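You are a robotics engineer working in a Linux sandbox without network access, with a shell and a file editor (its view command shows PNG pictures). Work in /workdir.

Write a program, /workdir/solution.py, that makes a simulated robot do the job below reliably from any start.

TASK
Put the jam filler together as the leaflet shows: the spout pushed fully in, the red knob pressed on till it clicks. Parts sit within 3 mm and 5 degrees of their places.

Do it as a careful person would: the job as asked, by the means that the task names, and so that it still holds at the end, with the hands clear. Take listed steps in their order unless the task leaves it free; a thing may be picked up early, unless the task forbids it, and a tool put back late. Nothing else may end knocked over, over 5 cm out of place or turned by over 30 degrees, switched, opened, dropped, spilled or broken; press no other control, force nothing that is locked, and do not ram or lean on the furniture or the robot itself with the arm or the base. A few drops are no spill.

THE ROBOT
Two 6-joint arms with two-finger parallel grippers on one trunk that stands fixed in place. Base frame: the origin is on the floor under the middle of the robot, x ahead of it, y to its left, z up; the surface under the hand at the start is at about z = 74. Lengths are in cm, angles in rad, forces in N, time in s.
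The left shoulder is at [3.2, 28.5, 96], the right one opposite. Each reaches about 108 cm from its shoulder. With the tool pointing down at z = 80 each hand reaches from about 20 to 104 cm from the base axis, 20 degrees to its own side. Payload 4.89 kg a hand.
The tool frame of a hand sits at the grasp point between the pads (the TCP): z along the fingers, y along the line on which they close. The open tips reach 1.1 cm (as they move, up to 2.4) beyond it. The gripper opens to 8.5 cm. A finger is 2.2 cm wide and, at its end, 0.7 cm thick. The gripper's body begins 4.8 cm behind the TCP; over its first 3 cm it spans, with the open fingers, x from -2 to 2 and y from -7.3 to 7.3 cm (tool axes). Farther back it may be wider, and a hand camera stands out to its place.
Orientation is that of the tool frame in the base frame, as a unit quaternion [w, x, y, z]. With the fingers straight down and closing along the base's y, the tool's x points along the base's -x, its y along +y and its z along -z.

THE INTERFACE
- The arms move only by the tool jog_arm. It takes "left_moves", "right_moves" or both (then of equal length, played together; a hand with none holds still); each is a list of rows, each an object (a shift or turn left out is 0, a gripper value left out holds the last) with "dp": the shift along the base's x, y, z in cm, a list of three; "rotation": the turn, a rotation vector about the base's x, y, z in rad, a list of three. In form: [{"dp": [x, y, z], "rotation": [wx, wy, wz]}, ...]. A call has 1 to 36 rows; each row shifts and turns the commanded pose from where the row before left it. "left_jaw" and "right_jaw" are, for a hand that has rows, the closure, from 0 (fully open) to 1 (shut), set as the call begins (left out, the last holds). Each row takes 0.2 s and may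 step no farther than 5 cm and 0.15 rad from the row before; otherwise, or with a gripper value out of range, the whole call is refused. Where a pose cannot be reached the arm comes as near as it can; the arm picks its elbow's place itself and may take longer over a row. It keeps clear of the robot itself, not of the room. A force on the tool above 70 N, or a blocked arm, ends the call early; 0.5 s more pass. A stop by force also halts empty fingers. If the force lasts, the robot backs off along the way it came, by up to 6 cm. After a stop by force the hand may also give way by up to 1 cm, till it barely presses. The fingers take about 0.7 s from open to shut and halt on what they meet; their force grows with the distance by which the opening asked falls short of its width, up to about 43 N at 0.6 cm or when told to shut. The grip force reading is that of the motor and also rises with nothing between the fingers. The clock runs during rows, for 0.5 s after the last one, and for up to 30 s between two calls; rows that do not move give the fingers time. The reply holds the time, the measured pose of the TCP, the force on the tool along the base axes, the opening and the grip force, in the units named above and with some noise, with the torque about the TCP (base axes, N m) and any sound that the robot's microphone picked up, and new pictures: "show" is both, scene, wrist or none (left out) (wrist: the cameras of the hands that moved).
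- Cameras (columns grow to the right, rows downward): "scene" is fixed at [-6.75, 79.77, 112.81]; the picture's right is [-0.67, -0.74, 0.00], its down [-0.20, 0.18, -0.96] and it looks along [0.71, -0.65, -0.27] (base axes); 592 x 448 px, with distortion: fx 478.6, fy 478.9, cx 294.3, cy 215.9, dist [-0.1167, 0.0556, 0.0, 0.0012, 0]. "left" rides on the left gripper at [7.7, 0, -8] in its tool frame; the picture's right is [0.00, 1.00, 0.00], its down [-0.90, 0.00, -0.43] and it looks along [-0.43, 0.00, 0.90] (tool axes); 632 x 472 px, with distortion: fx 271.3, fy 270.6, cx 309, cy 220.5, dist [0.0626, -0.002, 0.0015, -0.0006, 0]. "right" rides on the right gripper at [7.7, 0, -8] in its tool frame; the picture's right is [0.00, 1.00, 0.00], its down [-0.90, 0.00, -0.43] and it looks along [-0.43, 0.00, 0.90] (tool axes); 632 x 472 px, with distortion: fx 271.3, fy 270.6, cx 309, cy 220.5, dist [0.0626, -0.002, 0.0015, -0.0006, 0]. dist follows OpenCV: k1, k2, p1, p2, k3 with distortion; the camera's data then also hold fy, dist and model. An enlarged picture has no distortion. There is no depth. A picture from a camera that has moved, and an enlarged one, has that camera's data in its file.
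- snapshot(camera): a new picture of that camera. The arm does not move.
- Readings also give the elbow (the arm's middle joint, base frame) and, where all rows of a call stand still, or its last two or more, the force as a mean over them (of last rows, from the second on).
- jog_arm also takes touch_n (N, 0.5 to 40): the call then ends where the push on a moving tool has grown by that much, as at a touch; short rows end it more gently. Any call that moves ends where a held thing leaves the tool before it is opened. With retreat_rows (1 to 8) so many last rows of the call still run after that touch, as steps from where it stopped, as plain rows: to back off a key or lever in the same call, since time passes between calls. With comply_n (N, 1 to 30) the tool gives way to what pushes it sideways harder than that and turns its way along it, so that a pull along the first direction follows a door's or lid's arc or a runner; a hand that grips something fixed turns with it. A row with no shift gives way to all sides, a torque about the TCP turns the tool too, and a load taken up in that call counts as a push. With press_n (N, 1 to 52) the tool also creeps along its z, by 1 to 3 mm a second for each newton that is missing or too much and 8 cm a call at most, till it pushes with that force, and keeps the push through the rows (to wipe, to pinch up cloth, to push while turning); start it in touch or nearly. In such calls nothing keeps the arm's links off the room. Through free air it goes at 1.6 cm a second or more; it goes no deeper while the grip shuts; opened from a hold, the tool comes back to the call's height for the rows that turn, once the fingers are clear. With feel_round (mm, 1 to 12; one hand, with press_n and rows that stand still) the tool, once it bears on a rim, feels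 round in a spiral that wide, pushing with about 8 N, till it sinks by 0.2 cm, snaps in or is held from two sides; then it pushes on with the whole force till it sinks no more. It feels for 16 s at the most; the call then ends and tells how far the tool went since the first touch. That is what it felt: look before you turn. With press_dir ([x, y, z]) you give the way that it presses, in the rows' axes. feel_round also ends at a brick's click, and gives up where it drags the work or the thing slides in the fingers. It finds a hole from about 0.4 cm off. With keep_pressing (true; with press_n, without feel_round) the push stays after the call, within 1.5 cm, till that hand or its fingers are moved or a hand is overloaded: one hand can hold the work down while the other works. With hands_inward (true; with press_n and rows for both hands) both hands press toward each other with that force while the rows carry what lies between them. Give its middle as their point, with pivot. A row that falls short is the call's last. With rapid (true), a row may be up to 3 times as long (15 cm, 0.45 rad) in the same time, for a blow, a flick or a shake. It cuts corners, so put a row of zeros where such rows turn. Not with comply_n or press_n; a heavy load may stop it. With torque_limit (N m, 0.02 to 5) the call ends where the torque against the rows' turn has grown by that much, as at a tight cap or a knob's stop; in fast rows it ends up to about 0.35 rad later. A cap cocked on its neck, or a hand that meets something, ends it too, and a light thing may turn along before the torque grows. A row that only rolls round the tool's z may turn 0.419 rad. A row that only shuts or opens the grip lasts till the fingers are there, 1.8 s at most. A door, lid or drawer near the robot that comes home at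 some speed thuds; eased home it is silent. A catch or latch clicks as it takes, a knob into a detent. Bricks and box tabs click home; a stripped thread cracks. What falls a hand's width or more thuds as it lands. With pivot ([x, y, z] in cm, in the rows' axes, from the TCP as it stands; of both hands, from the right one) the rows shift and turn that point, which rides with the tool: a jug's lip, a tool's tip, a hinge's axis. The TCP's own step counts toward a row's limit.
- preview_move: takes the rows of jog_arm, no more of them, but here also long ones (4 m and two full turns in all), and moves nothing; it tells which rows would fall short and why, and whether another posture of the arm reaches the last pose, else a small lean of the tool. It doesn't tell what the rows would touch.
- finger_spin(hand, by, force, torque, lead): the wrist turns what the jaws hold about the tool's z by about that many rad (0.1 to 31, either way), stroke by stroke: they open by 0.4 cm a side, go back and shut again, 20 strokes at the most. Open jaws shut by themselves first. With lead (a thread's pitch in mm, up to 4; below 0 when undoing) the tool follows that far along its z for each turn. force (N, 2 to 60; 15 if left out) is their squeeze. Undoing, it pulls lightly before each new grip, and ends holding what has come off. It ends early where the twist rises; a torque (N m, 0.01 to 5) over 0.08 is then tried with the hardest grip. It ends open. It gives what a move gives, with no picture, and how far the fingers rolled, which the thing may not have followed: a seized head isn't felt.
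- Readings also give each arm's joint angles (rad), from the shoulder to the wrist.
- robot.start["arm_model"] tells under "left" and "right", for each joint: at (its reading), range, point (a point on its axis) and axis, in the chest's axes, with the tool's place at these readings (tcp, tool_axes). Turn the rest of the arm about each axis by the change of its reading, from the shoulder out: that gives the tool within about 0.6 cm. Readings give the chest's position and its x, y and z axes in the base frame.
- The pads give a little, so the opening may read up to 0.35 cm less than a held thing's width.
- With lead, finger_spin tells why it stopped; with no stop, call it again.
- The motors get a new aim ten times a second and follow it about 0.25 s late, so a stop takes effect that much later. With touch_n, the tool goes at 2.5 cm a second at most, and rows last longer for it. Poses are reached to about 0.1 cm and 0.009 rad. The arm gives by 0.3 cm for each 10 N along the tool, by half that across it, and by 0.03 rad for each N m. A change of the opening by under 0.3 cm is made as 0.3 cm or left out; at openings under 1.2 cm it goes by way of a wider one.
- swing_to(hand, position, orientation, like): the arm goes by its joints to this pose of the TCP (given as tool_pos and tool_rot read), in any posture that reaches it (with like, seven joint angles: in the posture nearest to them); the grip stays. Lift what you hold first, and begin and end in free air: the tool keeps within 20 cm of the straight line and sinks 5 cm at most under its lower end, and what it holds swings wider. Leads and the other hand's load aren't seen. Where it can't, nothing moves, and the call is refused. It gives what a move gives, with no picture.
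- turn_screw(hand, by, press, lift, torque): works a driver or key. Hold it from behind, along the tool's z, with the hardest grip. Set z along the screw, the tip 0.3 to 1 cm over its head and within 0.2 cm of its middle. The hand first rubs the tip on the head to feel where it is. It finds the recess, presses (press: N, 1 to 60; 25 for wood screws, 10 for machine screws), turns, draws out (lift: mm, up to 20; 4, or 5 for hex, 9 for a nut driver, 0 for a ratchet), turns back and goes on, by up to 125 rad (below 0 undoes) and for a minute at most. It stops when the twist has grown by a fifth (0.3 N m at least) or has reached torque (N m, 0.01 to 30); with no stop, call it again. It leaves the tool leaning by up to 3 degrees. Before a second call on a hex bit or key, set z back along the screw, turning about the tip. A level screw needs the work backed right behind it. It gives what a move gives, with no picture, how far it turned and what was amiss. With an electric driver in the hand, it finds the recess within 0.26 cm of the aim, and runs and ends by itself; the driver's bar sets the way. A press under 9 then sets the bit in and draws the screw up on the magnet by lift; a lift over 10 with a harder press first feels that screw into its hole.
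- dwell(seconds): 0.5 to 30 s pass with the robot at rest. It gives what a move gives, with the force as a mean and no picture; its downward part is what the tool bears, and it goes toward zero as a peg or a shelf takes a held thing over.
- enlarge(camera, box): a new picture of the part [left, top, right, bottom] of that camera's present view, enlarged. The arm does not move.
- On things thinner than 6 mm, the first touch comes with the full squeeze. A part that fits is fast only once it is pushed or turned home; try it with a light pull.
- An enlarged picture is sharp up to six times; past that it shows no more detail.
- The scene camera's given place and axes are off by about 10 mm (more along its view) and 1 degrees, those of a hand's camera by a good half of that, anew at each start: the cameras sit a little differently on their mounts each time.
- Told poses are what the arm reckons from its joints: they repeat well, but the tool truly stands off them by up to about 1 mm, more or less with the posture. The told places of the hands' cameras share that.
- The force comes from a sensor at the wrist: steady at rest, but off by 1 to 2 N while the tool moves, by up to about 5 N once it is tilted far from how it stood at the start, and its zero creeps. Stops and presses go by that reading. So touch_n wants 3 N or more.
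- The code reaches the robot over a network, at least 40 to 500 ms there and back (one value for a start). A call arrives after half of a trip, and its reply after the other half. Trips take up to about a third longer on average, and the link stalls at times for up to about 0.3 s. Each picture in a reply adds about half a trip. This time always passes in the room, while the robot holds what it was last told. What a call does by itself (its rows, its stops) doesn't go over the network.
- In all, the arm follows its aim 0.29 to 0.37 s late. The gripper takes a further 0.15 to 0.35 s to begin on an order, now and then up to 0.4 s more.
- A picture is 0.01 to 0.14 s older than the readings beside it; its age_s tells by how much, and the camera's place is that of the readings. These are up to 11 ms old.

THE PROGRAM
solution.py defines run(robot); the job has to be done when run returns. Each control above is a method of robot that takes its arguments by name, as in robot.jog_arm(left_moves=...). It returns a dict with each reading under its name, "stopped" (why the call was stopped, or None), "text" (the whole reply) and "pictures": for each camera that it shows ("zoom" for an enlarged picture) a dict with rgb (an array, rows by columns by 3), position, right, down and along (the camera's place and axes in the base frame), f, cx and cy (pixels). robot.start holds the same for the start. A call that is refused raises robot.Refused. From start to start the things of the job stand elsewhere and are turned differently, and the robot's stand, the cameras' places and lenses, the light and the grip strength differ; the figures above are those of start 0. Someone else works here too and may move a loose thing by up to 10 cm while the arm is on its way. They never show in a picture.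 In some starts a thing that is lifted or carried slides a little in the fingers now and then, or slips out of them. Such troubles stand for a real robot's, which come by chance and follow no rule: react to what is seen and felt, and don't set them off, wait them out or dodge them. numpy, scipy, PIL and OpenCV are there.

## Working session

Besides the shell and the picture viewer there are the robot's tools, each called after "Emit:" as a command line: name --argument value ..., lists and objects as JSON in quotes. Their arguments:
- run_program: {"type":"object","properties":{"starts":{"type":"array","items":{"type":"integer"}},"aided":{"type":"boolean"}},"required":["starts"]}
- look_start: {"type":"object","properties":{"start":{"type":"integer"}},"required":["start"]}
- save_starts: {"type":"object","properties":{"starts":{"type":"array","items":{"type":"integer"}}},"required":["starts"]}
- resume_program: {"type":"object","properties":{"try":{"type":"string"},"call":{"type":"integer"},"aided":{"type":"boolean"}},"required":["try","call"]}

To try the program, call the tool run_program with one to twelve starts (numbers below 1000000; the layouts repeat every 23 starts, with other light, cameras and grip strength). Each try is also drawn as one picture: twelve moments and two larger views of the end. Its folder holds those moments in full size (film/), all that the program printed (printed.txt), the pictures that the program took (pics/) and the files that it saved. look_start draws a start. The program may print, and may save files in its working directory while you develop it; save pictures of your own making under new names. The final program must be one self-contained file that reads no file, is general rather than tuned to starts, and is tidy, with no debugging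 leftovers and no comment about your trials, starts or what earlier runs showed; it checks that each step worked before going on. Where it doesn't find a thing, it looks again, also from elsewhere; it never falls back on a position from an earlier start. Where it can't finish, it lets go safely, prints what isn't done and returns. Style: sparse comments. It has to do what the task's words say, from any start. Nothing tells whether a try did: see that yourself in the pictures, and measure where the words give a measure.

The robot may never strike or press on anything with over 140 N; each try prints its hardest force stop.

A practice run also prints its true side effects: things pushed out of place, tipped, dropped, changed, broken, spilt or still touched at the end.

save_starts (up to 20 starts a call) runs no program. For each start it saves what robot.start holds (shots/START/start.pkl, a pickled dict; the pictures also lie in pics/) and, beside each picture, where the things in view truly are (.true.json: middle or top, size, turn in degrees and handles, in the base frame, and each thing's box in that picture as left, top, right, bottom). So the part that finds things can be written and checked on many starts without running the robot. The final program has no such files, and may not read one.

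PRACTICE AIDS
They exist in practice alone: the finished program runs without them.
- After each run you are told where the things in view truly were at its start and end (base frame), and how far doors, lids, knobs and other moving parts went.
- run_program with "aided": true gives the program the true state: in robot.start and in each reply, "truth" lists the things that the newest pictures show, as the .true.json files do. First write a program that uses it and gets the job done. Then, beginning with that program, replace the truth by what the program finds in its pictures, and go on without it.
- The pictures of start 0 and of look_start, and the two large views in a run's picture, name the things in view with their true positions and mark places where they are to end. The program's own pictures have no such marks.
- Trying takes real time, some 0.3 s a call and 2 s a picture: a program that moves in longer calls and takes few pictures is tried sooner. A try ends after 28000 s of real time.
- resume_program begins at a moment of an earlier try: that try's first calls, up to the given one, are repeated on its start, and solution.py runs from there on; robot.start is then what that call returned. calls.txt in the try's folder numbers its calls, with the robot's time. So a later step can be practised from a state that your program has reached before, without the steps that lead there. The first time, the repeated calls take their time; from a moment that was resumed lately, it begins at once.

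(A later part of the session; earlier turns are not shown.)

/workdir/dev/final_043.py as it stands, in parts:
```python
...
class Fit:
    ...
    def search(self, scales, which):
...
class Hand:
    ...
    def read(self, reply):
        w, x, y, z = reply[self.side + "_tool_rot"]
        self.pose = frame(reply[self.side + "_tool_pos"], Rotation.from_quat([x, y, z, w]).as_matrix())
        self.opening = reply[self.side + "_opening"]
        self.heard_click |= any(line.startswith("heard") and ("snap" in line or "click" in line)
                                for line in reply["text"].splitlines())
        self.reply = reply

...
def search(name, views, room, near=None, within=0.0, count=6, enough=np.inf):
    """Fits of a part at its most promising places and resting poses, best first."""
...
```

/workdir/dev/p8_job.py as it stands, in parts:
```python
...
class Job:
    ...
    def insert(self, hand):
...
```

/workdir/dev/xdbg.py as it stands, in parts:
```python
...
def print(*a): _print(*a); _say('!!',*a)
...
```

Emit:
run_program --starts '[241,242,243,244,245,246,247]' --aided false

```text
start 241: the program ran to its end; ended at 613 s after 231 calls; force stops 0; side effects: none; picture: runs/045_start241/film.png
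truly, at the start (base frame, cm): valve ball middle [64.0, -3.0, 77.0], turned -90.0 degrees; return spring middle [74.7, -1.3, 76.8], turned -100.0 degrees; plunger middle [79.0, -4.0, 81.5], turned -90.0 degrees; jam hopper middle [80.8, -39.3, 79.2], turned 27.0 degrees; hopper cover middle [64.7, -42.9, 76.4], turned -119.0 degrees; filling spout middle [62.6, -14.9, 77.2], turned 180.0 degrees; palm knob middle [79.7, 2.0, 76.7], turned 10.0 degrees; leaflet middle [71.7, 34.5, 87.3], turned -88.0 degrees; filler pump middle [74.5, -16.0, 79.5], turned -90.0 degrees; filler board middle [71.5, -16.0, 75.7], turned -90.0 degrees
truly, at the end (base frame, cm): valve ball middle [76.0, -15.9, 78.8], turned 73.0 degrees; return spring middle [76.0, -15.9, 80.4], turned 118.0 degrees; plunger middle [76.0, -16.0, 88.3], turned -100.0 degrees; jam hopper middle [76.0, -16.0, 86.2], turned 45.0 degrees; hopper cover middle [76.0, -16.0, 90.9], turned -88.0 degrees; filling spout middle [68.9, -16.0, 79.7], turned 73.0 degrees; palm knob middle [76.0, -16.0, 95.0], turned -10.0 degrees; leaflet middle [71.7, 34.5, 87.3], turned -88.0 degrees

start 242: the program ran to its end; ended at 1025 s after 317 calls; force stops 0; side effects: none; picture: runs/045_start242/film.png
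truly, at the start (base frame, cm): valve ball middle [69.0, -3.0, 77.0], turned -90.0 degrees; return spring middle [84.8, 9.8, 76.8], turned 114.0 degrees; plunger middle [84.0, -4.0, 81.5], turned -90.0 degrees; jam hopper middle [95.4, -33.8, 77.7], turned 102.0 degrees; hopper cover middle [66.5, -40.4, 76.4], turned 10.0 degrees; filling spout middle [67.5, -14.9, 77.2], turned 177.0 degrees; palm knob middle [79.9, 14.5, 75.7], turned -109.0 degrees; leaflet middle [78.8, 36.8, 87.3], turned -86.0 degrees; filler pump middle [79.5, -16.0, 79.5], turned -90.0 degrees; filler board middle [76.5, -16.0, 75.7], turned -90.0 degrees
truly, at the end (base frame, cm): valve ball middle [81.0, -16.0, 78.8], turned -103.0 degrees; return spring middle [81.0, -15.9, 80.4], turned 88.0 degrees; jam hopper middle [81.0, -16.0, 86.2], turned -161.0 degrees; hopper cover middle [81.1, -15.9, 90.9], turned 31.0 degrees; filling spout middle [73.9, -16.0, 79.7], turned 71.0 degrees; palm knob middle [81.0, -16.0, 95.0], turned 55.0 degrees
no clear way for the hopper
the knob is not where it was
the knob is not where it was

start 243: the program ran to its end; ended at 716 s after 263 calls; force stops 0; side effects: none; picture: runs/045_start243/film.png
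truly, at the start (base frame, cm): valve ball middle [69.0, -3.0, 77.0], turned -90.0 degrees; return spring middle [79.2, -0.5, 76.8], turned -106.0 degrees; plunger middle [84.0, -4.0, 81.5], turned -90.0 degrees; jam hopper middle [87.3, -33.1, 79.2], turned -141.0 degrees; hopper cover middle [67.0, -42.6, 76.2], turned -47.0 degrees; filling spout middle [67.5, -14.9, 77.2], turned 175.0 degrees; palm knob middle [86.5, 9.8, 76.7], turned -164.0 degrees; filler pump middle [79.5, -16.0, 79.5], turned -90.0 degrees; filler board middle [76.5, -16.0, 75.7], turned -90.0 degrees; leaflet middle [75.6, 36.6, 87.3], turned -90.0 degrees
truly, at the end (base frame, cm): valve ball middle [80.9, -16.0, 78.8], turned -99.0 degrees; return spring middle [80.9, -16.0, 80.4], turned -119.0 degrees; jam hopper middle [81.0, -16.0, 86.2], turned -120.0 degrees; hopper cover middle [81.0, -16.0, 90.9], turned -17.0 degrees; filling spout middle [73.9, -16.1, 79.7], turned 74.0 degrees; palm knob middle [81.0, -16.0, 95.0], turned 54.0 degrees; leaflet middle [75.6, 36.6, 87.3], turned -90.0 degrees
the knob slipped out of the fingers

start 244: the program ran to its end; ended at 627 s after 228 calls; force stops 0; side effects: none; picture: runs/045_start244/film.png
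truly, at the start (base frame, cm): valve ball middle [69.0, 2.0, 77.0], turned -90.0 degrees; return spring middle [90.5, 8.1, 75.6], turned -7.0 degrees; plunger middle [84.0, 1.0, 81.5], turned -90.0 degrees; jam hopper middle [88.9, -28.7, 79.2], turned -45.0 degrees; hopper cover middle [69.1, -31.3, 76.6], turned -177.0 degrees; filling spout middle [67.5, -9.9, 77.2], turned 171.0 degrees; palm knob middle [82.8, 10.9, 76.7], turned 25.0 degrees; leaflet middle [79.5, 39.4, 87.3], turned -96.0 degrees; filler pump middle [79.5, -11.0, 79.5], turned -90.0 degrees; filler board middle [76.5, -11.0, 75.7], turned -90.0 degrees
truly, at the end (base frame, cm): valve ball middle [81.0, -11.1, 78.8], turned -97.0 degrees; return spring middle [81.0, -11.0, 80.4], turned 0.0 degrees; plunger middle [81.0, -11.0, 88.3], turned -20.0 degrees; jam hopper middle [81.0, -11.0, 86.2], turned -36.0 degrees; hopper cover middle [81.1, -11.0, 90.9], turned -167.0 degrees; filling spout middle [73.9, -11.0, 79.7], turned -43.0 degrees; palm knob middle [81.0, -11.0, 95.0], turned 5.0 degrees

start 245: the program ran to its end; ended at 966 s after 304 calls; force stops 1, the hardest at 81 N; side effects: none; picture: runs/045_start245/film.png
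truly, at the start (base frame, cm): valve ball middle [69.0, -3.0, 77.0], turned -90.0 degrees; return spring middle [83.2, 13.4, 75.2], turned -10.0 degrees; plunger middle [84.0, -4.0, 81.5], turned -90.0 degrees; jam hopper middle [83.6, -49.6, 77.7], turned 23.0 degrees; hopper cover middle [65.3, -37.4, 76.6], turned 74.0 degrees; filling spout middle [67.5, -14.9, 77.2], turned 172.0 degrees; palm knob middle [62.0, -23.0, 75.5], turned 135.0 degrees; filler pump middle [79.5, -16.0, 79.5], turned -90.0 degrees
truly, at the end (base frame, cm): valve ball middle [81.0, -16.1, 78.8], turned -101.0 degrees; return spring middle [81.0, -16.1, 80.4], turned 125.0 degrees; plunger middle [71.6, -34.1, 82.5], turned -118.0 degrees; jam hopper middle [81.0, -16.0, 86.2], turned -124.0 degrees; hopper cover middle [70.6, -30.1, 76.6], turned 72.0 degrees; filling spout middle [67.5, -14.9, 77.2], turned 172.0 degrees; palm knob middle [81.2, -15.9, 85.1], turned 157.0 degrees
the fingers missed the cover
the cover can't be made out in the fingers
the right arm did not arrive (None)
the right arm did not arrive (None)
the right arm did not arrive (stopped in row 2 (right hand): the force on the tool passed its limit at 81 N (the readings are from after the stop); the commanded pose is now the measured one)
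the knob does not sit in its place
Stopped: the knob is nowhere to be seen. Not fitted: knob, spout.

start 246: the program ran to its end; ended at 974 s after 301 calls; force stops 0; side effects: filler knob on the floor; picture: runs/045_start246/film.png
truly, at the start (base frame, cm): valve ball middle [64.0, 2.0, 77.0], turned -90.0 degrees; return spring middle [70.4, 9.8, 76.8], turned 45.0 degrees; plunger middle [79.0, 1.0, 81.5], turned -90.0 degrees; jam hopper middle [80.4, -27.8, 79.2], turned -169.0 degrees; hopper cover middle [61.9, -39.0, 76.2], turned 27.0 degrees; filling spout middle [62.5, -9.9, 77.2], turned 174.0 degrees; palm knob middle [89.1, 3.1, 75.7], turned 20.0 degrees; leaflet middle [76.4, 39.4, 87.3], turned -91.0 degrees; filler pump middle [74.5, -11.0, 79.5], turned -90.0 degrees; filler board middle [71.5, -11.0, 75.7], turned -90.0 degrees
truly, at the end (base frame, cm): valve ball middle [76.1, -11.0, 78.8], turned -110.0 degrees; return spring middle [76.1, -11.0, 80.4], turned 24.0 degrees; plunger middle [76.0, -11.0, 88.3], turned -100.0 degrees; jam hopper middle [76.0, -11.0, 86.2], turned -162.0 degrees; hopper cover middle [76.1, -11.0, 90.9], turned 58.0 degrees; filling spout middle [62.6, -9.9, 77.2], turned 180.0 degrees; palm knob middle [51.9, -7.5, 1.7], turned -2.0 degrees; leaflet middle [76.4, 39.4, 87.3], turned -91.0 degrees
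the knob slipped out of the fingers
Stopped: the knob is nowhere to be seen. Not fitted: knob, spout.

start 247: the program ran to its end; ended at 937 s after 278 calls; force stops 0; side effects: none; picture: runs/045_start247/film.png
truly, at the start (base frame, cm): valve ball middle [64.0, 7.0, 77.0], turned -90.0 degrees; return spring middle [69.8, 4.3, 76.8], turned 1.0 degrees; plunger middle [79.0, 6.0, 81.5], turned -90.0 degrees; jam hopper middle [89.6, -25.6, 77.7], turned 145.0 degrees; hopper cover middle [63.2, -28.7, 76.6], turned -23.0 degrees; filling spout middle [62.5, -4.9, 77.2], turned 177.0 degrees; palm knob middle [68.2, 24.0, 75.7], turned 166.0 degrees; leaflet middle [74.9, 46.6, 87.3], turned -92.0 degrees; filler pump middle [74.5, -6.0, 79.5], turned -90.0 degrees; filler board middle [71.5, -6.0, 75.7], turned -90.0 degrees
truly, at the end (base frame, cm): valve ball middle [76.0, -6.0, 78.8], turned -100.0 degrees; return spring middle [76.0, -6.0, 80.4], turned -61.0 degrees; plunger middle [76.0, -6.0, 88.3], turned -99.0 degrees; jam hopper middle [76.0, -6.0, 86.2], turned -38.0 degrees; hopper cover middle [76.1, -6.0, 90.9], turned -3.0 degrees; filling spout middle [62.5, -4.9, 77.2], turned 177.0 degrees; palm knob middle [69.1, 28.5, 75.8], turned -145.0 degrees
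no clear way for the hopper
the knob slipped out of the fingers
Stopped: the knob is nowhere to be seen. Not fitted: knob, spout.
```

View /workdir/runs/045_start245/film.png

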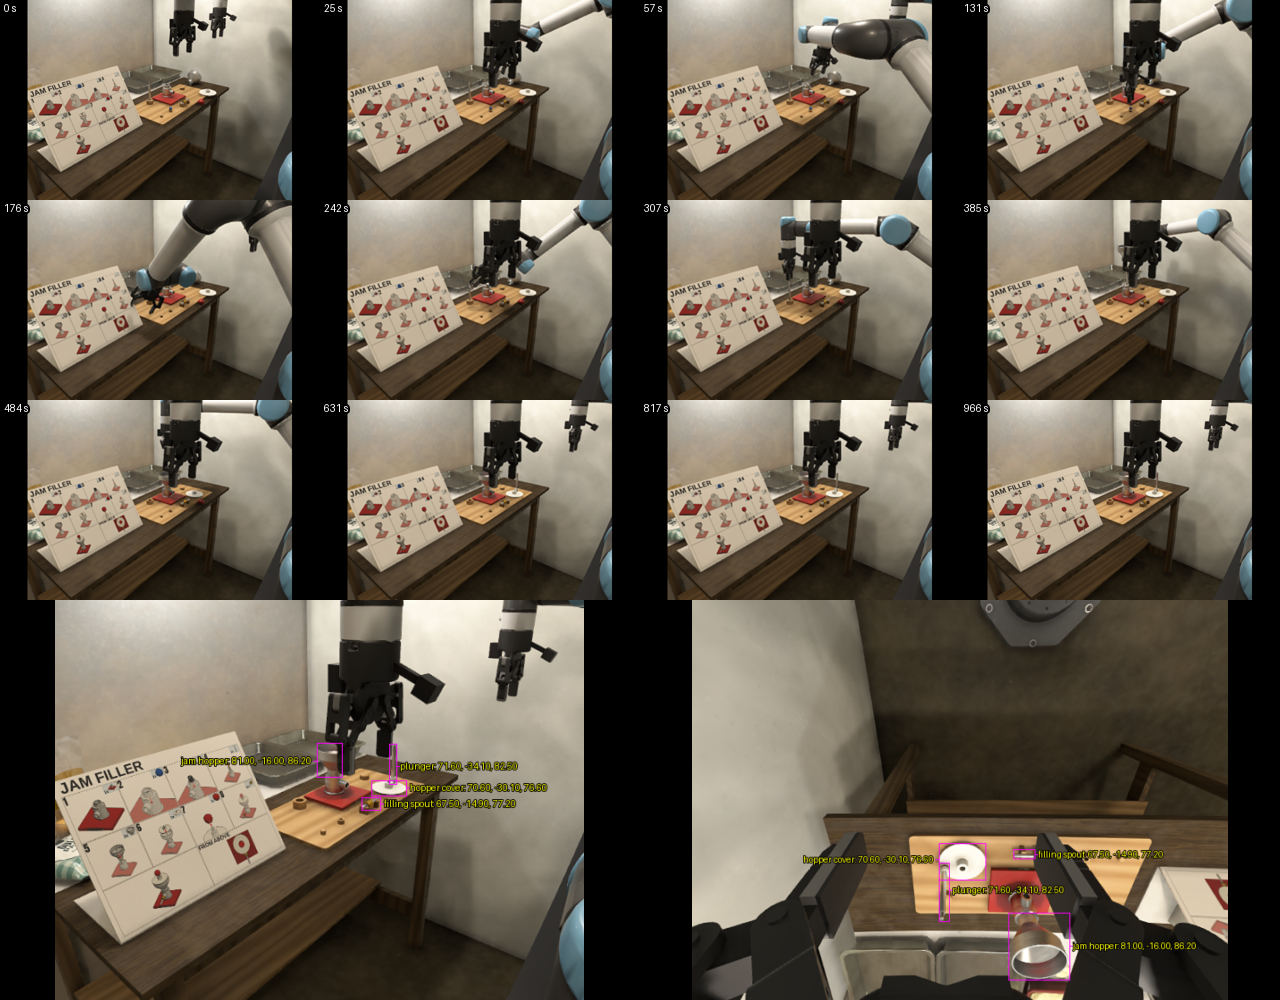

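```bash
cd /workdir; ls runs/045_start245/pics | grep png | tr '\n' ' '; echo; awk '{printf "%s:%s:%s ", $1,$2,substr($4,1,1)}' runs/045_start245/calls.txt | cut -c2200-
```

```text
000_left.png 000_right.png 000_scene.png 001_zoom.png 002_zoom.png 007_zoom.png 010_zoom.png 012_zoom.png 015_zoom.png 017_zoom.png 020_zoom.png 022_zoom.png 025_zoom.png 030_zoom.png 032_zoom.png 034_zoom.png 037_zoom.png 039_zoom.png 042_zoom.png 044_zoom.png 047_zoom.png 050_zoom.png 051_zoom.png 054_zoom.png 056_zoom.png 061_zoom.png 069_zoom.png 070_zoom.png 072_zoom.png 073_zoom.png 081_zoom.png 085_zoom.png 089_zoom.png 094_zoom.png 103_zoom.png 104_zoom.png 106_zoom.png 107_zoom.png 117_zoom.png 121_zoom.png 123_zoom.png 128_zoom.png 134_zoom.png 135_zoom.png 138_zoom.png 139_zoom.png 146_zoom.png 147_zoom.png 149_zoom.png 151_zoom.png 155_zoom.png 163_zoom.png 164_zoom.png 166_zoom.png 167_zoom.png 174_zoom.png 175_zoom.png 177_zoom.png 179_zoom.png 182_zoom.png 190_zoom.png 191_zoom.png 193_zoom.png 196_zoom.png 199_zoom.png 205_zoom.png 206_zoom.png 221_zoom.png 222_zoom.png 224_zoom.png 226_zoom.png 229_zoom.png 236_zoom.png 237_zoom.png 240_zoom.png 241_zoom.png 249_zoom.png 251_zoom.png 254_zoom.png 257_zoom.png 260_zoom.png 262_zoom.png 267_zoom.png 269_zoom.png 273_zoom.png 275_zoom.png 278_zoom.png 281_zoom.png 284_zoom.png 287_zoom.png 289_zoom.png 293_zoom.png 295_zoom.png 299_zoom.png 301_zoom.png 304_zoom.png 307_zoom.png 310_zoom.png 314_zoom.png 317_zoom.png 319_zoom.png 324_zoom.png 326_zoom.png 330_zoom.png 332_zoom.png 334_zoom.png 337_zoom.png 341_zoom.png 343_zoom.png 345_zoom.png 347_zoom.png 
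:j 197:540.3:j 198:542.4:j 199:544.4:j 200:549.1:j 201:549.2:e 202:549.5:e 203:552.7:j 204:558.3:j 205:558.5:e 206:558.7:e 207:561.9:j 208:566.3:j 209:568.0:j 210:570.2:j 211:575.3:j 212:577.8:j 213:578.0:e 214:583.7:j 215:583.9:e 216:590.7:j 217:592.6:j 218:592.9:e 219:598.6:j 220:598.7:e 221:605.6:j 222:612.4:j 223:612.5:e 224:617.0:j 225:617.2:e 226:631.2:j 227:632.2:j 228:635.7:j 229:635.8:e 230:638.4:j 231:638.5:e 232:642.3:j 233:644.0:j 234:646.9:j 235:647.1:e 236:649.8:j 237:649.9:e 238:672.2:j 239:672.4:e 240:676.2:j 241:686.9:j 242:687.0:e 243:691.9:j 244:696.3:j 245:696.5:e 246:712.4:j 247:712.5:e 248:714.6:j 249:714.8:e 250:730.1:j 251:731.1:j 252:734.3:j 253:734.4:e 254:737.2:j 255:737.3:e 256:741.1:j 257:742.1:j 258:745.3:j 259:745.5:e 260:748.5:j 261:748.7:e 262:771.4:j 263:771.6:e 264:775.6:j 265:782.4:j 266:782.6:e 267:802.4:j 268:809.7:j 269:809.9:e 270:817.5:j 271:822.0:j 272:822.2:e 273:836.4:j 274:841.8:j 275:841.9:e 276:846.7:j 277:846.9:e 278:858.0:j 279:859.0:j 280:862.3:j 281:862.4:e 282:864.9:j 283:865.0:e 284:869.0:j 285:870.0:j 286:872.8:j 287:872.9:e 288:876.8:j 289:876.9:e 290:897.0:j 291:897.1:e 292:900.7:j 293:907.6:j 294:907.8:e 295:924.6:j 296:928.1:j 297:928.2:e 298:935.5:j 299:935.6:e 300:951.2:j 301:951.3:e 302:955.4:j 303:955.5:e 304:966.3:j 
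```

```bash
cd /workdir; cat dev/mont.py | head -20; cd runs/045_start245/pics; python3 /workdir/dev/mont.py /tmp/a.png 5 380 174_zoom.png 175_zoom.png 177_zoom.png 179_zoom.png 182_zoom.png 190_zoom.png 191_zoom.png 193_zoom.png 196_zoom.png 199_zoom.png 205_zoom.png 206_zoom.png 221_zoom.png 222_zoom.png 224_zoom.png 226_zoom.png 229_zoom.png 236_zoom.png 237_zoom.png 240_zoom.png; awk '{printf "%s:%s:%s ", $1,$2,substr($4,1,1)}' ../calls.txt | tr ' ' '\n' | sed -n 150,200p | tr '\n' ' '
```

```text
import sys,glob
from PIL import Image,ImageDraw
def mont(files,out,cols=3,w=632,label=True):
    ims=[f if not isinstance(f,str) else Image.open(f).convert('RGB') for f in files]
    ims=[m.resize((w,int(m.size[1]*w/m.size[0]))) for m in ims]
    h=max(m.size[1] for m in ims)
    M=Image.new('RGB',(cols*w,h*((len(ims)+cols-1)//cols)))
    for i,m in enumerate(ims):
        if label: ImageDraw.Draw(m).text((3,3),files[i].split('/')[-1] if isinstance(files[i],str) else str(i),fill=(0,255,0))
        M.paste(m,((i%cols)*w,(i//cols)*h))
    M.save(out)
if __name__=='__main__':
    mont(sys.argv[4:],sys.argv[1],int(sys.argv[2]),int(sys.argv[3]))
150:425.2:j 151:426.8:j 152:426.9:e 153:428.8:j 154:431.6:j 155:433.8:j 156:435.6:j 157:437.9:j 158:441.4:j 159:441.6:e 160:441.9:e 161:447.2:j 162:447.4:e 163:455.2:j 164:455.3:e 165:459.6:j 166:462.8:j 167:462.9:e 168:464.7:j 169:467.5:j 170:469.5:j 171:473.3:j 172:474.9:j 173:475.1:e 174:475.3:e 175:483.9:j 176:490.5:j 177:491.5:j 178:493.2:j 179:496.3:j 180:497.3:j 181:498.9:j 182:501.9:j 183:503.0:j 184:504.9:j 185:507.1:j 186:509.9:j 187:510.0:e 188:510.3:e 189:515.3:j 190:515.4:e 191:518.0:j 192:518.1:e 193:533.8:j 194:535.8:j 195:536.0:e 196:537.5:j 197:540.3:j 198:542.4:j 199:544.4:j 200:549.1:j 
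```

View /tmp/a.png

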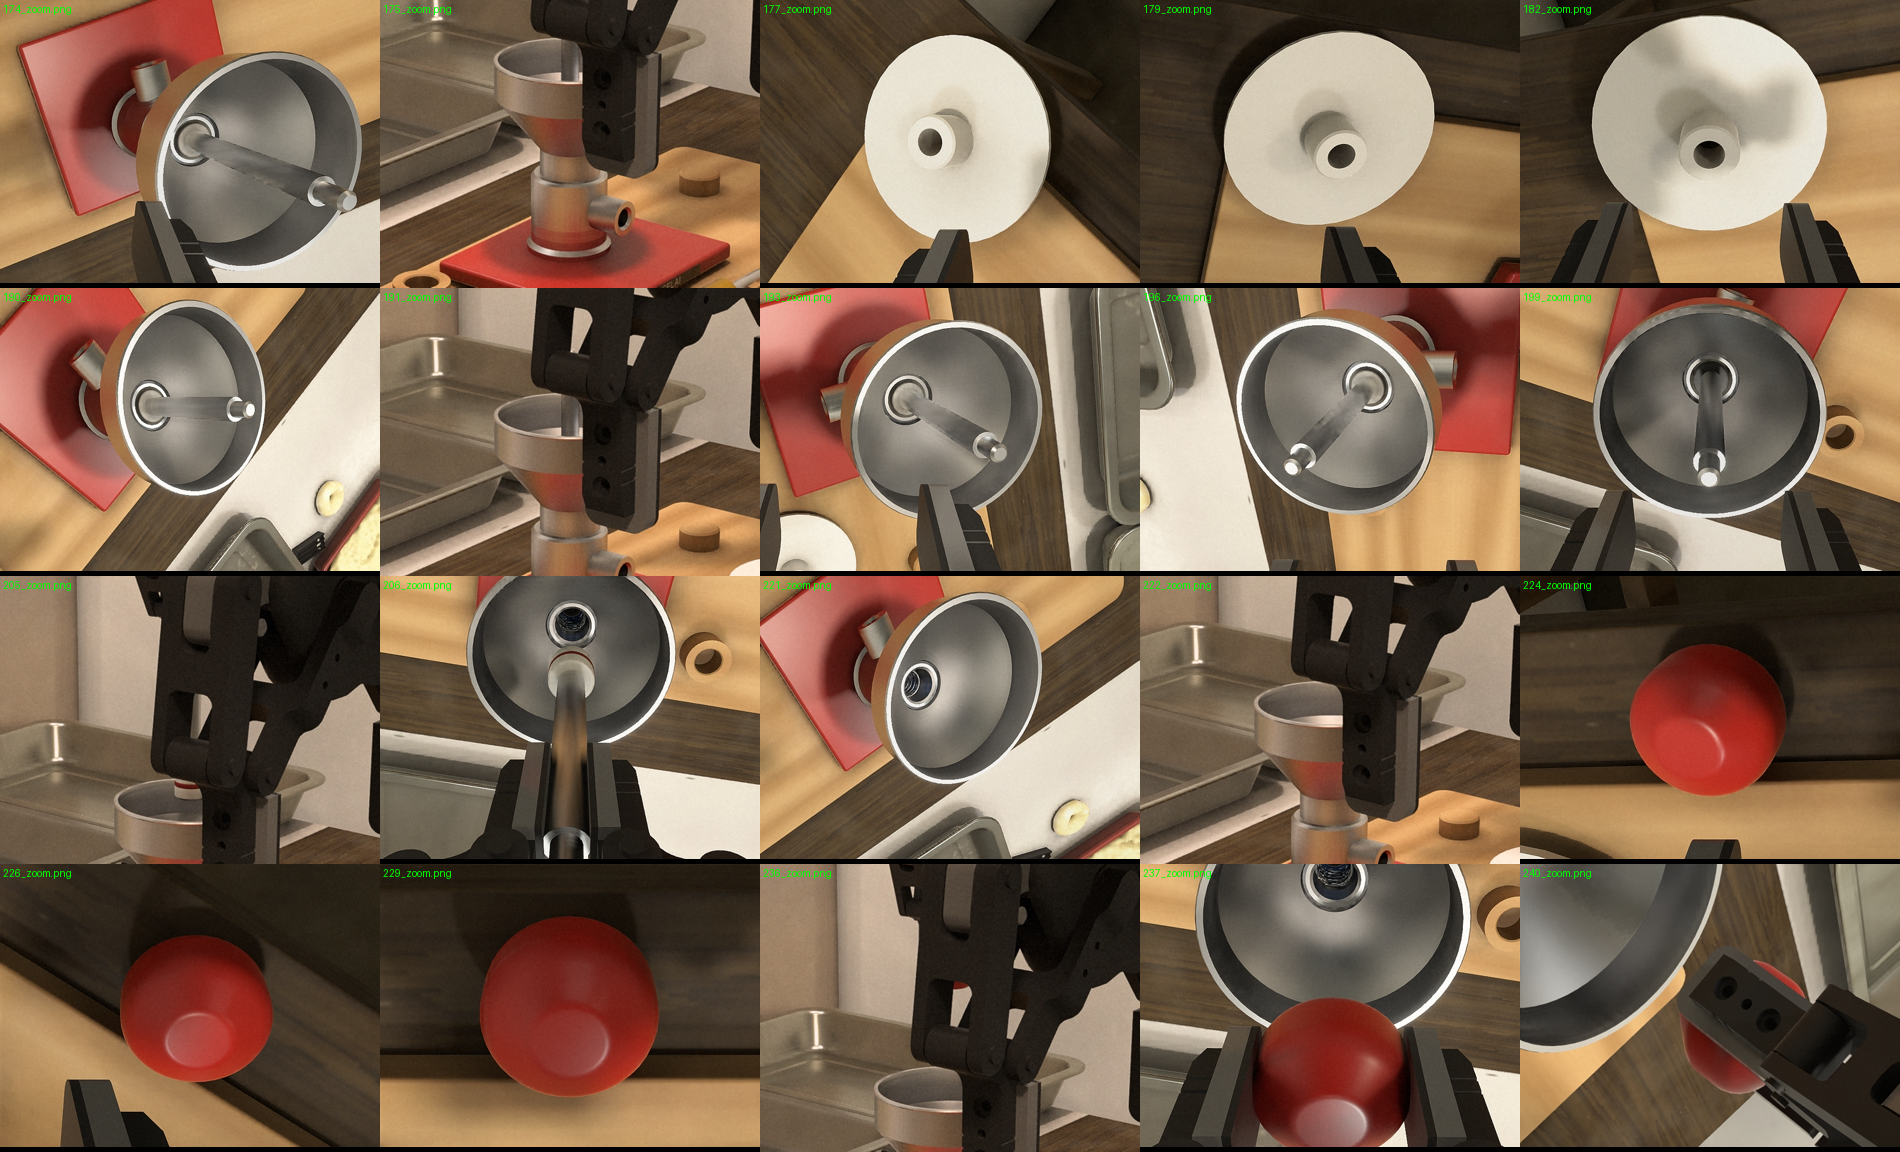

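```bash
cd /workdir; for s in 246 247; do ls runs/045_start$s/pics | grep zoom.png | cut -c1-3 | tr '\n' ' '; echo; done; python3 - <<'E'
import sys,glob
sys.path.insert(0,'/workdir/dev')
from mont import mont
import numpy as np
from PIL import Image
out=[]
for s in (246,247):
    fs=sorted(glob.glob(f'/workdir/runs/045_start{s}/pics/*_zoom.png'))
    red=[]
    for f in fs:
        a=np.array(Image.open(f).convert('RGB')).astype(float); h,w,_=a.shape; c=a[h//3:2*h//3,w//3:2*w//3]
        red.append(((c[...,0]-np.maximum(c[...,1],c[...,2]))/(c[...,0]+25)>.36).mean())
    print(s,[(f[-12:-9],round(r,1)) for f,r in zip(fs,red) if r>.4])
E
```

```text
001 002 007 010 012 015 017 020 022 025 030 032 034 037 039 042 044 047 050 051 054 056 061 069 070 072 073 081 084 088 093 100 101 105 106 114 118 120 125 132 133 136 137 146 148 151 154 159 165 166 170 171 179 180 183 185 189 195 196 200 201 210 212 215 219 224 236 238 242 251 253 257 259 263 265 269 272 274 277 281 284 288 290 294 296 301 303 305 308 312 314 316 318 323 325 328 330 332 335 339 341 343 345 
001 002 007 010 012 015 017 020 022 025 030 033 035 038 040 043 045 048 051 052 055 057 062 070 071 073 074 082 085 088 093 100 101 104 105 112 116 118 122 129 130 132 133 140 141 145 147 153 161 162 170 171 174 176 179 186 187 189 190 197 198 200 203 206 212 213 216 217 224 225 229 232 237 246 247 251 253 256 258 263 265 268 270 274 277 281 283 288 290 293 295 299 302 305 307 311 314 317 320 
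246 [('215', np.float64(1.0)), ('219', np.float64(1.0)), ('224', np.float64(0.9)), ('236', np.float64(1.0)), ('238', np.float64(0.9)), ('242', np.float64(1.0)), ('274', np.float64(1.0)), ('277', np.float64(0.8)), ('284', np.float64(0.7)), ('288', np.float64(1.0)), ('290', np.float64(1.0)), ('305', np.float64(0.8)), ('308', np.float64(0.7)), ('312', np.float64(1.0)), ('314', np.float64(1.0)), ('316', np.float64(1.0)), ('318', np.float64(1.0)), ('335', np.float64(1.0)), ('339', np.float64(1.0)), ('341', np.float64(0.9)), ('343', np.float64(1.0)), ('345', np.float64(0.9))]
247 [('229', np.float64(0.6)), ('232', np.float64(1.0)), ('237', np.float64(0.6)), ('268', np.float64(1.0)), ('270', np.float64(1.0)), ('274', np.float64(0.9)), ('277', np.float64(1.0)), ('293', np.float64(1.0)), ('295', np.float64(1.0)), ('302', np.float64(0.4)), ('320', np.float64(0.8))]
```

```bash
cd /workdir/runs; A=045_start246/pics; B=045_start247/pics; python3 ../dev/mont.py /tmp/a.png 5 360 $A/215_zoom.png $A/219_zoom.png $A/224_zoom.png $A/236_zoom.png $A/238_zoom.png $A/242_zoom.png $A/251_zoom.png $A/257_zoom.png $A/259_zoom.png $A/265_zoom.png $B/229_zoom.png $B/232_zoom.png $B/237_zoom.png $B/246_zoom.png $B/251_zoom.png $B/253_zoom.png $B/256_zoom.png $B/258_zoom.png $B/263_zoom.png $B/265_zoom.png; for s in 246 247; do awk '{printf "%s:%s:%s ", $1,$2,substr($4,1,1)}' 045_start$s/calls.txt | tr ' ' '\n' | sed -n 184,222p | tr '\n' ' '; echo; done
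```

```text
184:493.3:j 185:493.3:e 186:527.8:j 187:529.1:j 188:534.9:j 189:535.0:e 190:536.4:j 191:539.1:j 192:541.4:j 193:542.9:j 194:551.5:j 195:557.0:j 196:563.8:j 197:565.3:j 198:567.5:j 199:572.3:j 200:572.4:e 201:574.9:j 202:574.9:e 203:590.8:j 204:595.8:j 205:595.8:e 206:597.2:j 207:599.9:j 208:601.5:j 209:603.0:j 210:604.9:j 211:606.1:j 212:608.9:j 213:612.1:j 214:612.2:e 215:616.9:j 216:616.9:e 217:622.7:j 218:626.7:j 219:626.8:e 220:629.5:j 221:629.6:e 222:640.1:j 
184:567.3:j 185:572.8:j 186:574.6:j 187:577.2:j 188:579.4:j 189:579.8:e 190:580.6:e 191:586.5:j 192:591.6:j 193:592.1:e 194:598.1:j 195:603.4:j 196:603.8:e 197:638.0:j 198:639.6:j 199:645.0:j 200:645.4:e 201:647.7:j 202:650.8:j 203:653.1:j 204:654.9:j 205:659.5:j 206:661.1:j 207:664.6:j 208:669.4:j 209:669.8:e 210:670.5:e 211:675.4:j 212:679.5:j 213:679.9:e 214:687.6:j 215:688.1:e 216:699.4:j 217:702.8:j 218:703.2:e 219:706.3:j 220:706.8:e 221:710.5:j 222:712.8:j 
```

View /tmp/a.png

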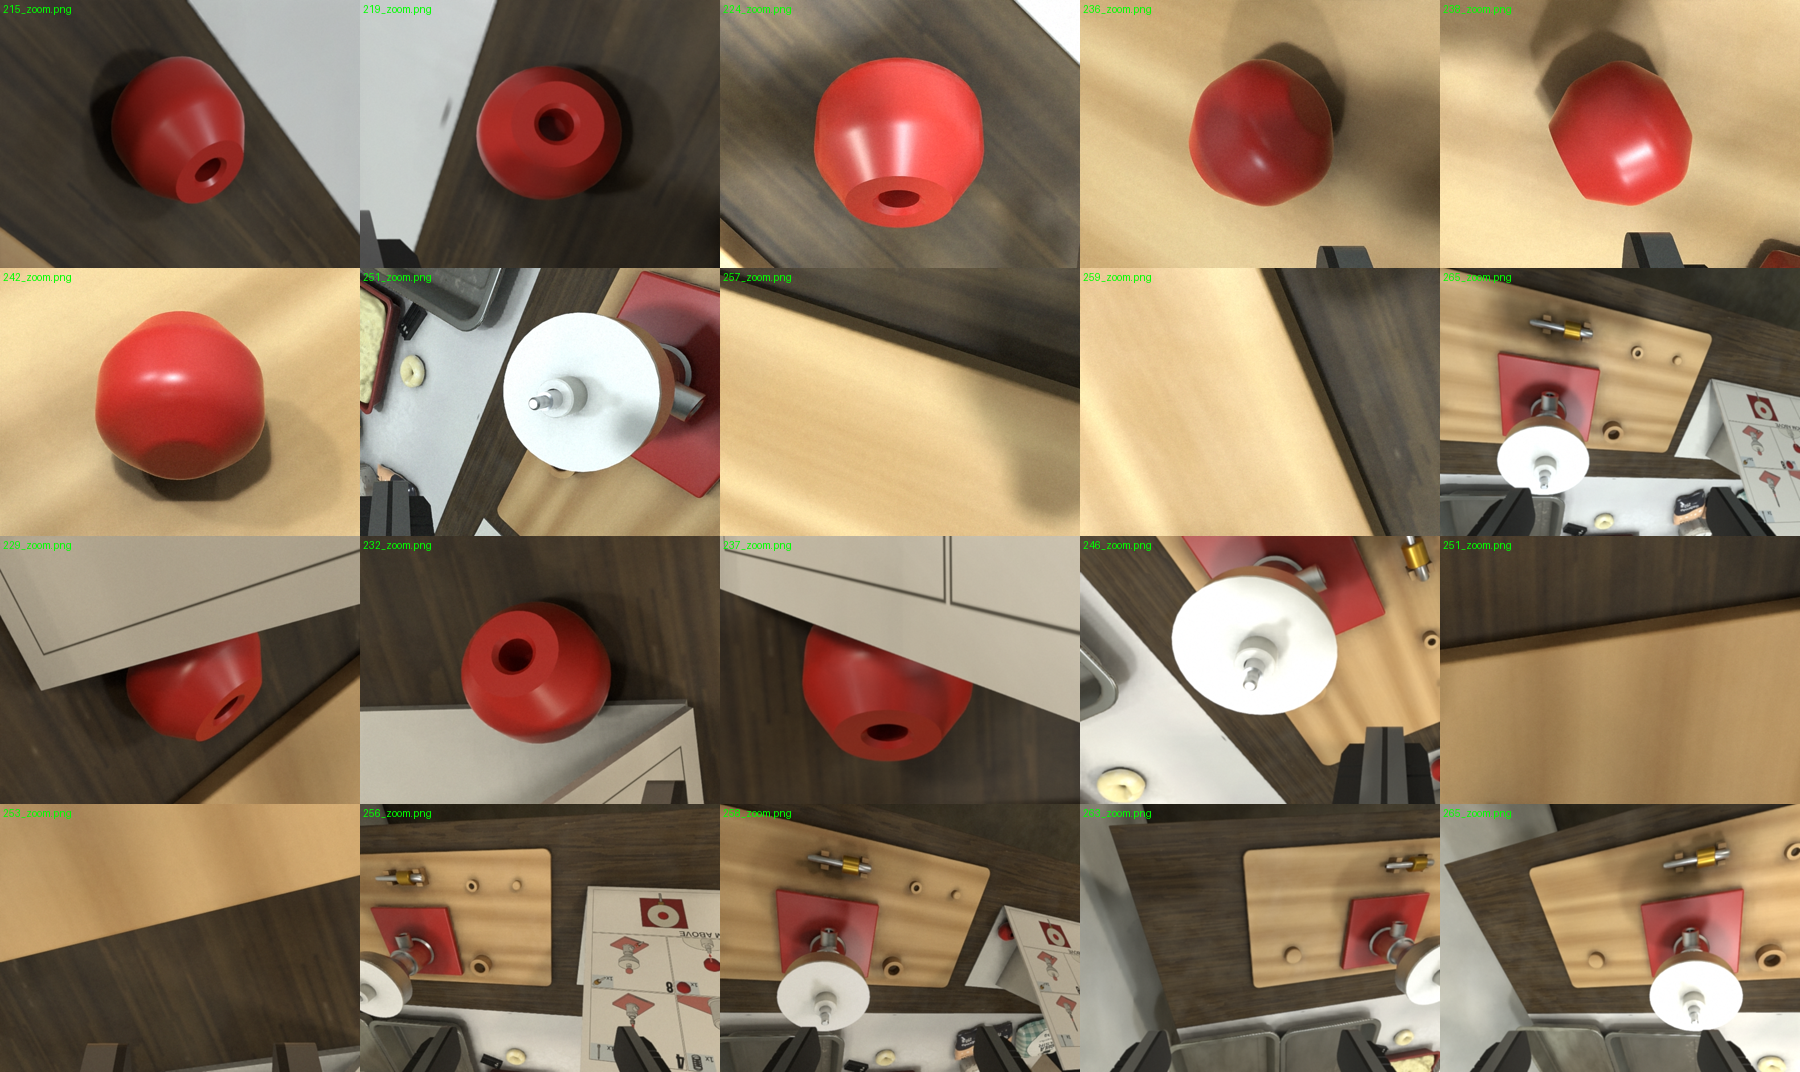

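```bash
cd /workdir; cat > solution.py <<'E'
def run(robot):
    print(' | '.join(l for l in robot.start['text'].splitlines() if not l.startswith(('chest','left_joint','right_joint','left_elbow','right_elbow','left joints','right joints','left_wrist','right_wrist')))[:900])
    for cam in ('left','right'):
        r=robot.snapshot(camera=cam)
        for t in r.get('truth') or []:
            if t['name'] in ('palm knob',): print(cam,{k:v for k,v in t.items() if k not in('box','size')})
E
```

```text
(no output)
```

Emit:
resume_program --try "045_start246" --call 209 --aided true

```text
start 246: the program ran to its end; ended at 603 s after 2 calls; force stops 0; side effects: filler knob is still touched; picture: runs/046_start246/film.png
truly, at the start (base frame, cm): valve ball middle [64.0, 2.0, 77.0], turned -90.0 degrees; return spring middle [70.4, 9.8, 76.8], turned 45.0 degrees; plunger middle [79.0, 1.0, 81.5], turned -90.0 degrees; jam hopper middle [80.4, -27.8, 79.2], turned -169.0 degrees; hopper cover middle [61.9, -39.0, 76.2], turned 27.0 degrees; filling spout middle [62.5, -9.9, 77.2], turned 174.0 degrees; palm knob middle [89.1, 3.1, 75.7], turned 20.0 degrees; leaflet middle [76.4, 39.4, 87.3], turned -91.0 degrees; filler pump middle [74.5, -11.0, 79.5], turned -90.0 degrees; filler board middle [71.5, -11.0, 75.7], turned -90.0 degrees
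truly, at the end (base frame, cm): plunger middle [76.0, -11.0, 88.3], turned -100.0 degrees; jam hopper middle [76.0, -11.0, 86.2], turned -162.0 degrees; hopper cover middle [76.1, -11.0, 90.9], turned 58.0 degrees; filling spout middle [62.6, -9.9, 77.2], turned 180.0 degrees; palm knob middle [64.8, -25.2, 78.5], turned 50.0 degrees; filler board middle [71.5, -11.0, 75.7], turned -90.0 degrees; filler pump middle [74.5, -11.0, 79.5], turned -90.0 degrees; leaflet middle [76.4, 39.4, 87.3], turned -91.0 degrees
time_s: 603.0 | left_tool_pos: [40.02, 32.07, 107.98] | left_tool_rot: [-0.002, 0.001, 1.0, 0.0] | left_ft_force: [0.2, 0.5, -0.1] | left_opening: 1.6 | left_gripper_force: 0.0 | right_tool_pos: [63.7, -24.32, 79.34] | right_tool_rot: [0.17, 0.814, -0.298, 0.469] | right_ft_force: [1.2, 0.3, 2.1] | right_opening: 3.48 | right_gripper_force: 26.5
left {'name': 'palm knob', 'centre': [64.8, -25.2, 78.5], 'yaw': 50.0, 'tilt': 90, 'foot_top_z': [76.3, 80.8]}
right {'name': 'palm knob', 'centre': [64.8, -25.2, 78.5], 'yaw': 50.0, 'tilt': 90, 'foot_top_z': [76.3, 80.8]}
```

Emit:
resume_program --try "045_start247" --call 204 --aided true

```text
start 247: the program ran to its end; ended at 656 s after 2 calls; force stops 0; side effects: filler knob is still touched; picture: runs/047_start247/film.png
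truly, at the start (base frame, cm): valve ball middle [64.0, 7.0, 77.0], turned -90.0 degrees; return spring middle [69.8, 4.3, 76.8], turned 1.0 degrees; plunger middle [79.0, 6.0, 81.5], turned -90.0 degrees; jam hopper middle [89.6, -25.6, 77.7], turned 145.0 degrees; hopper cover middle [63.2, -28.7, 76.6], turned -23.0 degrees; filling spout middle [62.5, -4.9, 77.2], turned 177.0 degrees; palm knob middle [68.2, 24.0, 75.7], turned 166.0 degrees; leaflet middle [74.9, 46.6, 87.3], turned -92.0 degrees; filler pump middle [74.5, -6.0, 79.5], turned -90.0 degrees; filler board middle [71.5, -6.0, 75.7], turned -90.0 degrees
truly, at the end (base frame, cm): jam hopper middle [76.0, -6.0, 86.2], turned -38.0 degrees; hopper cover middle [76.1, -6.0, 90.9], turned -3.0 degrees; filling spout middle [62.5, -4.9, 77.2], turned 177.0 degrees; palm knob middle [68.2, 24.0, 77.2], turned 166.0 degrees; leaflet middle [74.9, 46.6, 87.3], turned -92.0 degrees; filler board middle [71.5, -6.0, 75.7], turned -90.0 degrees; filler pump middle [74.5, -6.0, 79.5], turned -90.0 degrees
time_s: 654.9 | left_tool_pos: [39.98, 31.99, 108.04] | left_tool_rot: [-0.001, 0.0, 1.0, 0.001] | left_ft_force: [0.4, -0.2, -0.1] | left_opening: 2.4 | left_gripper_force: 0.0 | right_tool_pos: [68.09, 23.7, 78.65] | right_tool_rot: [-0.078, 0.724, 0.68, 0.081] | right_ft_force: [-0.2, 1.0, -0.7] | right_opening: 3.48 | right_gripper_force: 25.1
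left {'name': 'palm knob', 'centre': [68.2, 24.0, 77.2], 'yaw': 166.0, 'tilt': 137, 'foot_top_z': [74.5, 79.8]}
right {'name': 'palm knob', 'centre': [68.2, 24.0, 77.2], 'yaw': 166.0, 'tilt': 137, 'foot_top_z': [74.5, 79.8]}
```

```bash
cd /workdir; cp dev/final_043.py solution.py; python3 - <<'E'
import glob,re,collections,numpy as np
C=collections.Counter()
for f in sorted(glob.glob('runs/0[2-4]*/dbg.txt')):
    L=open(f).read().splitlines(); plan=''
    for i,l in enumerate(L):
        if ' plan ' in l: plan=l.split('plan ')[1]; C[plan.split(':')[0]]+=1
        m=re.search(r'aligned (\w+) (\[.*?\]) dhold (\[.*?\]) ([\d.]+) (.*)',l)
        if m:
            d=np.array(eval(m.group(3)))
            if np.linalg.norm(d)>.45 or float(m.group(4))>8: print(f[5:17],plan[:46].ljust(46),'d',d,m.group(4),m.group(5)[:44])
        if 'slipped' in l and not any('forced' in x for x in L[max(0,i-3):i]): print(f[5:17],plan[:46].ljust(46),'OUT')
print(C)
E
```

```text
022_start148 knob:right w3.6 th-10 sp2 p0.5 z[0.2, -0.0, -1 OUT
022_start148 knob:right w3.6 th-10 sp2 p0.5 z[0.2, -0.0, -1 OUT
022_start148 knob:right w3.6 th-10 sp2 p0.5 z[0.2, -0.0, -1 d [ 0.34 -0.12  0.83] 2.2 err[0.04, -0.06, -0.07] tilt 2/3 far
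022_start150 spring:right w2.1 th-10 sp2 p0.1 z[0.1, 0.1, - OUT
022_start150 spring:right w2.1 th-10 sp2 p0.1 z[0.2, 0.1, - d [-1.36 -0.09 -1.88] 45.7 err[-0.22, -0.04, 1.73] tilt 46/1 far
022_start150 hopper:right w4.12 th80 sp2 p1.5 z[0.3, 0.4, - d [-0.09 -0.04 -0.3 ] 12.4 err[-0.03, -0.11, -0.1] tilt 13/13 far
022_start150 knob:right w3.6 th20 sp2 p0.7 z[-0.1, 0.3, -1. d [-0.56 -0.02 -0.61] 26.1 err[-0.08, 0.0, 0.08] tilt 26/130 close
022_start154 hopper:left w0.4 th-40 sp2 p0.6 z[0.6, -0.3, - OUT
025_start140 hopper:right w0.4 th40 sp2 p0.6 z[0.4, -0.0, - d [0.42 0.11 0.38] 3.0 err[0.22, -0.13, 0.01] tilt 3/3 far
025_start140 hopper:right w0.4 th40 sp2 p0.6 z[0.4, -0.0, - d [ 0.49 -0.08  0.7 ] 4.6 err[0.07, -0.05, -0.02] tilt 5/5 close
025_start155 hopper:right w4.12 th80 sp2 p1.5 z[0.3, -0.4,  d [ 0.06 -0.02 -0.37] 11.0 err[-0.03, 0.04, 0.07] tilt 11/11 far
026_start153 spring:right w2.1 th70 sp2 p1.8 z[0.2, 0.4, -0 OUT
026_start153 spring:left w2.1 th-55 sp2 p1.2 z[0.1, 0.5, -0 OUT
026_start153 knob:right w3.6 th0 sp2 p0.0 z[0.0, -0.0, -1.0 d [-0.05 -0.04 -0.75] 3.3 err[0.02, -0.08, 0.04] tilt 3/1 far
026_start162 hopper:right w0.4 th-40 sp2 p0.6 z[0.6, -0.0,  OUT
026_start162 cover:right w2.6 th10 sp2 p0.1 z[-0.2, -0.0, - OUT
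026_start162 cover:right w2.6 th10 sp2 p0.1 z[-0.2, -0.0, - OUT
026_start173 hopper:right w4.12 th80 sp2 p1.5 z[0.3, 0.4, - d [ 0.25  0.02 -0.52] 39.0 err[0.03, -0.04, 0.01] tilt 39/39 far
027_start161 ball:right w1.6 th0 sp2 p0.0 z[-0.0, -0.0, -1. d [-0.25 -0.04  0.47] 0.0 err[0.3, 0.07, -0.39] tilt 0/1 close
027_start179 spring:left w2.1 th-10 sp2 p0.1 z[0.2, -0.0, - d [-0.21  0.31 -1.35] 1.8 err[0.02, 0.27, 1.25] tilt 2/1 far
027_start180 hopper:right w0.4 th-40 sp2 p0.6 z[0.6, 0.0, - d [-0.03  0.53  0.38] 3.0 err[0.05, 0.11, -0.04] tilt 3/3 far
027_start182 ball:right w1.6 th0 sp2 p0.0 z[-0.0, -0.0, -1. d [-0.06 -0.01  0.14] 34.4 err[0.1, 0.12, -0.18] tilt 35/0 close
028_start162 hopper:right w0.4 th-40 sp2 p0.6 z[0.6, -0.0,  d [ 0.02 -0.26  1.23] 4.2 err[0.02, -0.01, 0.03] tilt 4/4 far
028_start163 plunger:right w1.2 th-20 sp2 p0.3 z[0.3, 0.1,  d [ 0.46 -0.05  0.72] 0.6 err[-0.12, -0.02, -0.75] tilt 1/0 far
028_start163 plunger:right w1.2 th-20 sp2 p0.3 z[0.3, 0.1,  d [-0.39 -0.03 -0.69] 0.4 err[-0.04, 0.0, 0.02] tilt 0/0 close
028_start169 plunger:right w1.2 th10 sp2 p0.1 z[0.1, 0.1, - OUT
028_start175 hopper:right w0.4 th-40 sp2 p0.6 z[0.6, -0.0,  OUT
028_start175 hopper:right w0.4 th-40 sp2 p0.6 z[0.0, 0.4, - OUT
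028_start178 hopper:right w4.12 th80 sp2 p1.5 z[0.3, -0.4,  d [ 0.11 -0.01 -0.52] 27.4 err[0.06, -0.08, 0.03] tilt 27/27 far
032_start178 hopper:right w4.12 th80 sp2 p1.5 z[0.3, -0.4,  d [-0.02 -0.04 -0.17] 12.5 err[-0.06, -0.06, -0.08] tilt 12/12 far
032_start186 ball:right w1.6 th0 sp2 p0.0 z[-0.0, -0.0, -1. d [-0.15  0.01  0.11] 22.9 err[0.26, 0.15, -0.31] tilt 23/0 close
032_start186 cover:right w2.6 th10 sp2 p0.1 z[-0.1, 0.2, -1 OUT
032_start187 cover:right w2.6 th0 sp2 p0.0 z[-0.0, 0.0, -1. d [0.1  0.04 0.51] 0.1 err[-0.09, -0.09, 0.06] tilt 0/0 far
032_start196 hopper:right w4.12 th80 sp2 p1.5 z[0.3, 0.4, - d [-0.07  0.06 -0.39] 28.6 err[0.05, 0.2, -0.3] tilt 29/28 far
033_start184 ball:right w1.6 th0 sp2 p0.0 z[-0.0, -0.0, -1. d [ 0.04 -0.01  0.01] 45.8 err[0.01, 0.04, -0.2] tilt 46/0 close
033_start185 ball:right w1.6 th0 sp2 p0.0 z[-0.0, -0.0, -1. d [ 0.1   0.01 -0.36] 22.9 err[0.0, -0.04, 0.0] tilt 23/1 far
033_start189 cover:right w2.6 th0 sp2 p0.0 z[0.0, 0.0, -1.0 d [ 0.28 -0.06  0.45] 2.5 err[-0.03, -0.06, -0.03] tilt 2/3 far
033_start190 hopper:right w0.4 th-40 sp2 p0.6 z[0.6, -0.0,  d [-0.35 -0.05  0.4 ] 2.8 err[0.02, -0.05, 0.01] tilt 3/2 close
033_start190 knob:right w3.6 th-10 sp2 p0.1 z[0.1, 0.1, -1. OUT
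033_start193 cover:right w2.6 th0 sp2 p0.0 z[0.0, 0.0, -1.0 d [ 0.01 -0.03  0.46] 0.2 err[0.02, 0.05, -0.01] tilt 0/0 close
033_start197 plunger:right w1.2 th0 sp2 p0.0 z[-0.0, 0.0, - d [ 0.16 -0.07  1.78] 1.4 err[-0.02, 0.11, 0.04] tilt 1/2 far
034_start184 ball:right w1.6 th0 sp2 p0.0 z[-0.0, -0.0, -1. d [ 0.03 -0.02  0.02] 34.4 err[-0.05, 0.04, -0.13] tilt 34/0 close
035_start201 hopper:right w4.12 th80 sp2 p1.5 z[0.3, -0.4,  d [-0.01 -0.09 -0.25] 13.7 err[-0.02, 0.01, 0.09] tilt 14/14 far
035_start204 knob:left w3.6 th-20 sp2 p0.3 z[0.3, 0.3, -0.9 d [ 0.16 -0.08 -0.07] 8.6 err[-0.01, -0.06, -0.08] tilt 9/6 far
041_start213 spring:right w2.1 th0 sp2 p0.0 z[-0.0, 0.0, -1 OUT
041_start213 cover:right w2.6 th10 sp2 p0.1 z[-0.2, -0.0, - OUT
042_start219 ball:right w1.6 th0 sp2 p0.0 z[-0.0, -0.0, -1. d [ 0.06 -0.   -0.06] 22.9 err[0.01, -0.03, 0.08] tilt 23/0 close
Counter({'knob': 97, 'plunger': 92, 'spring': 91, 'hopper': 89, 'ball': 84, 'cover': 82, 'spout': 79})
```

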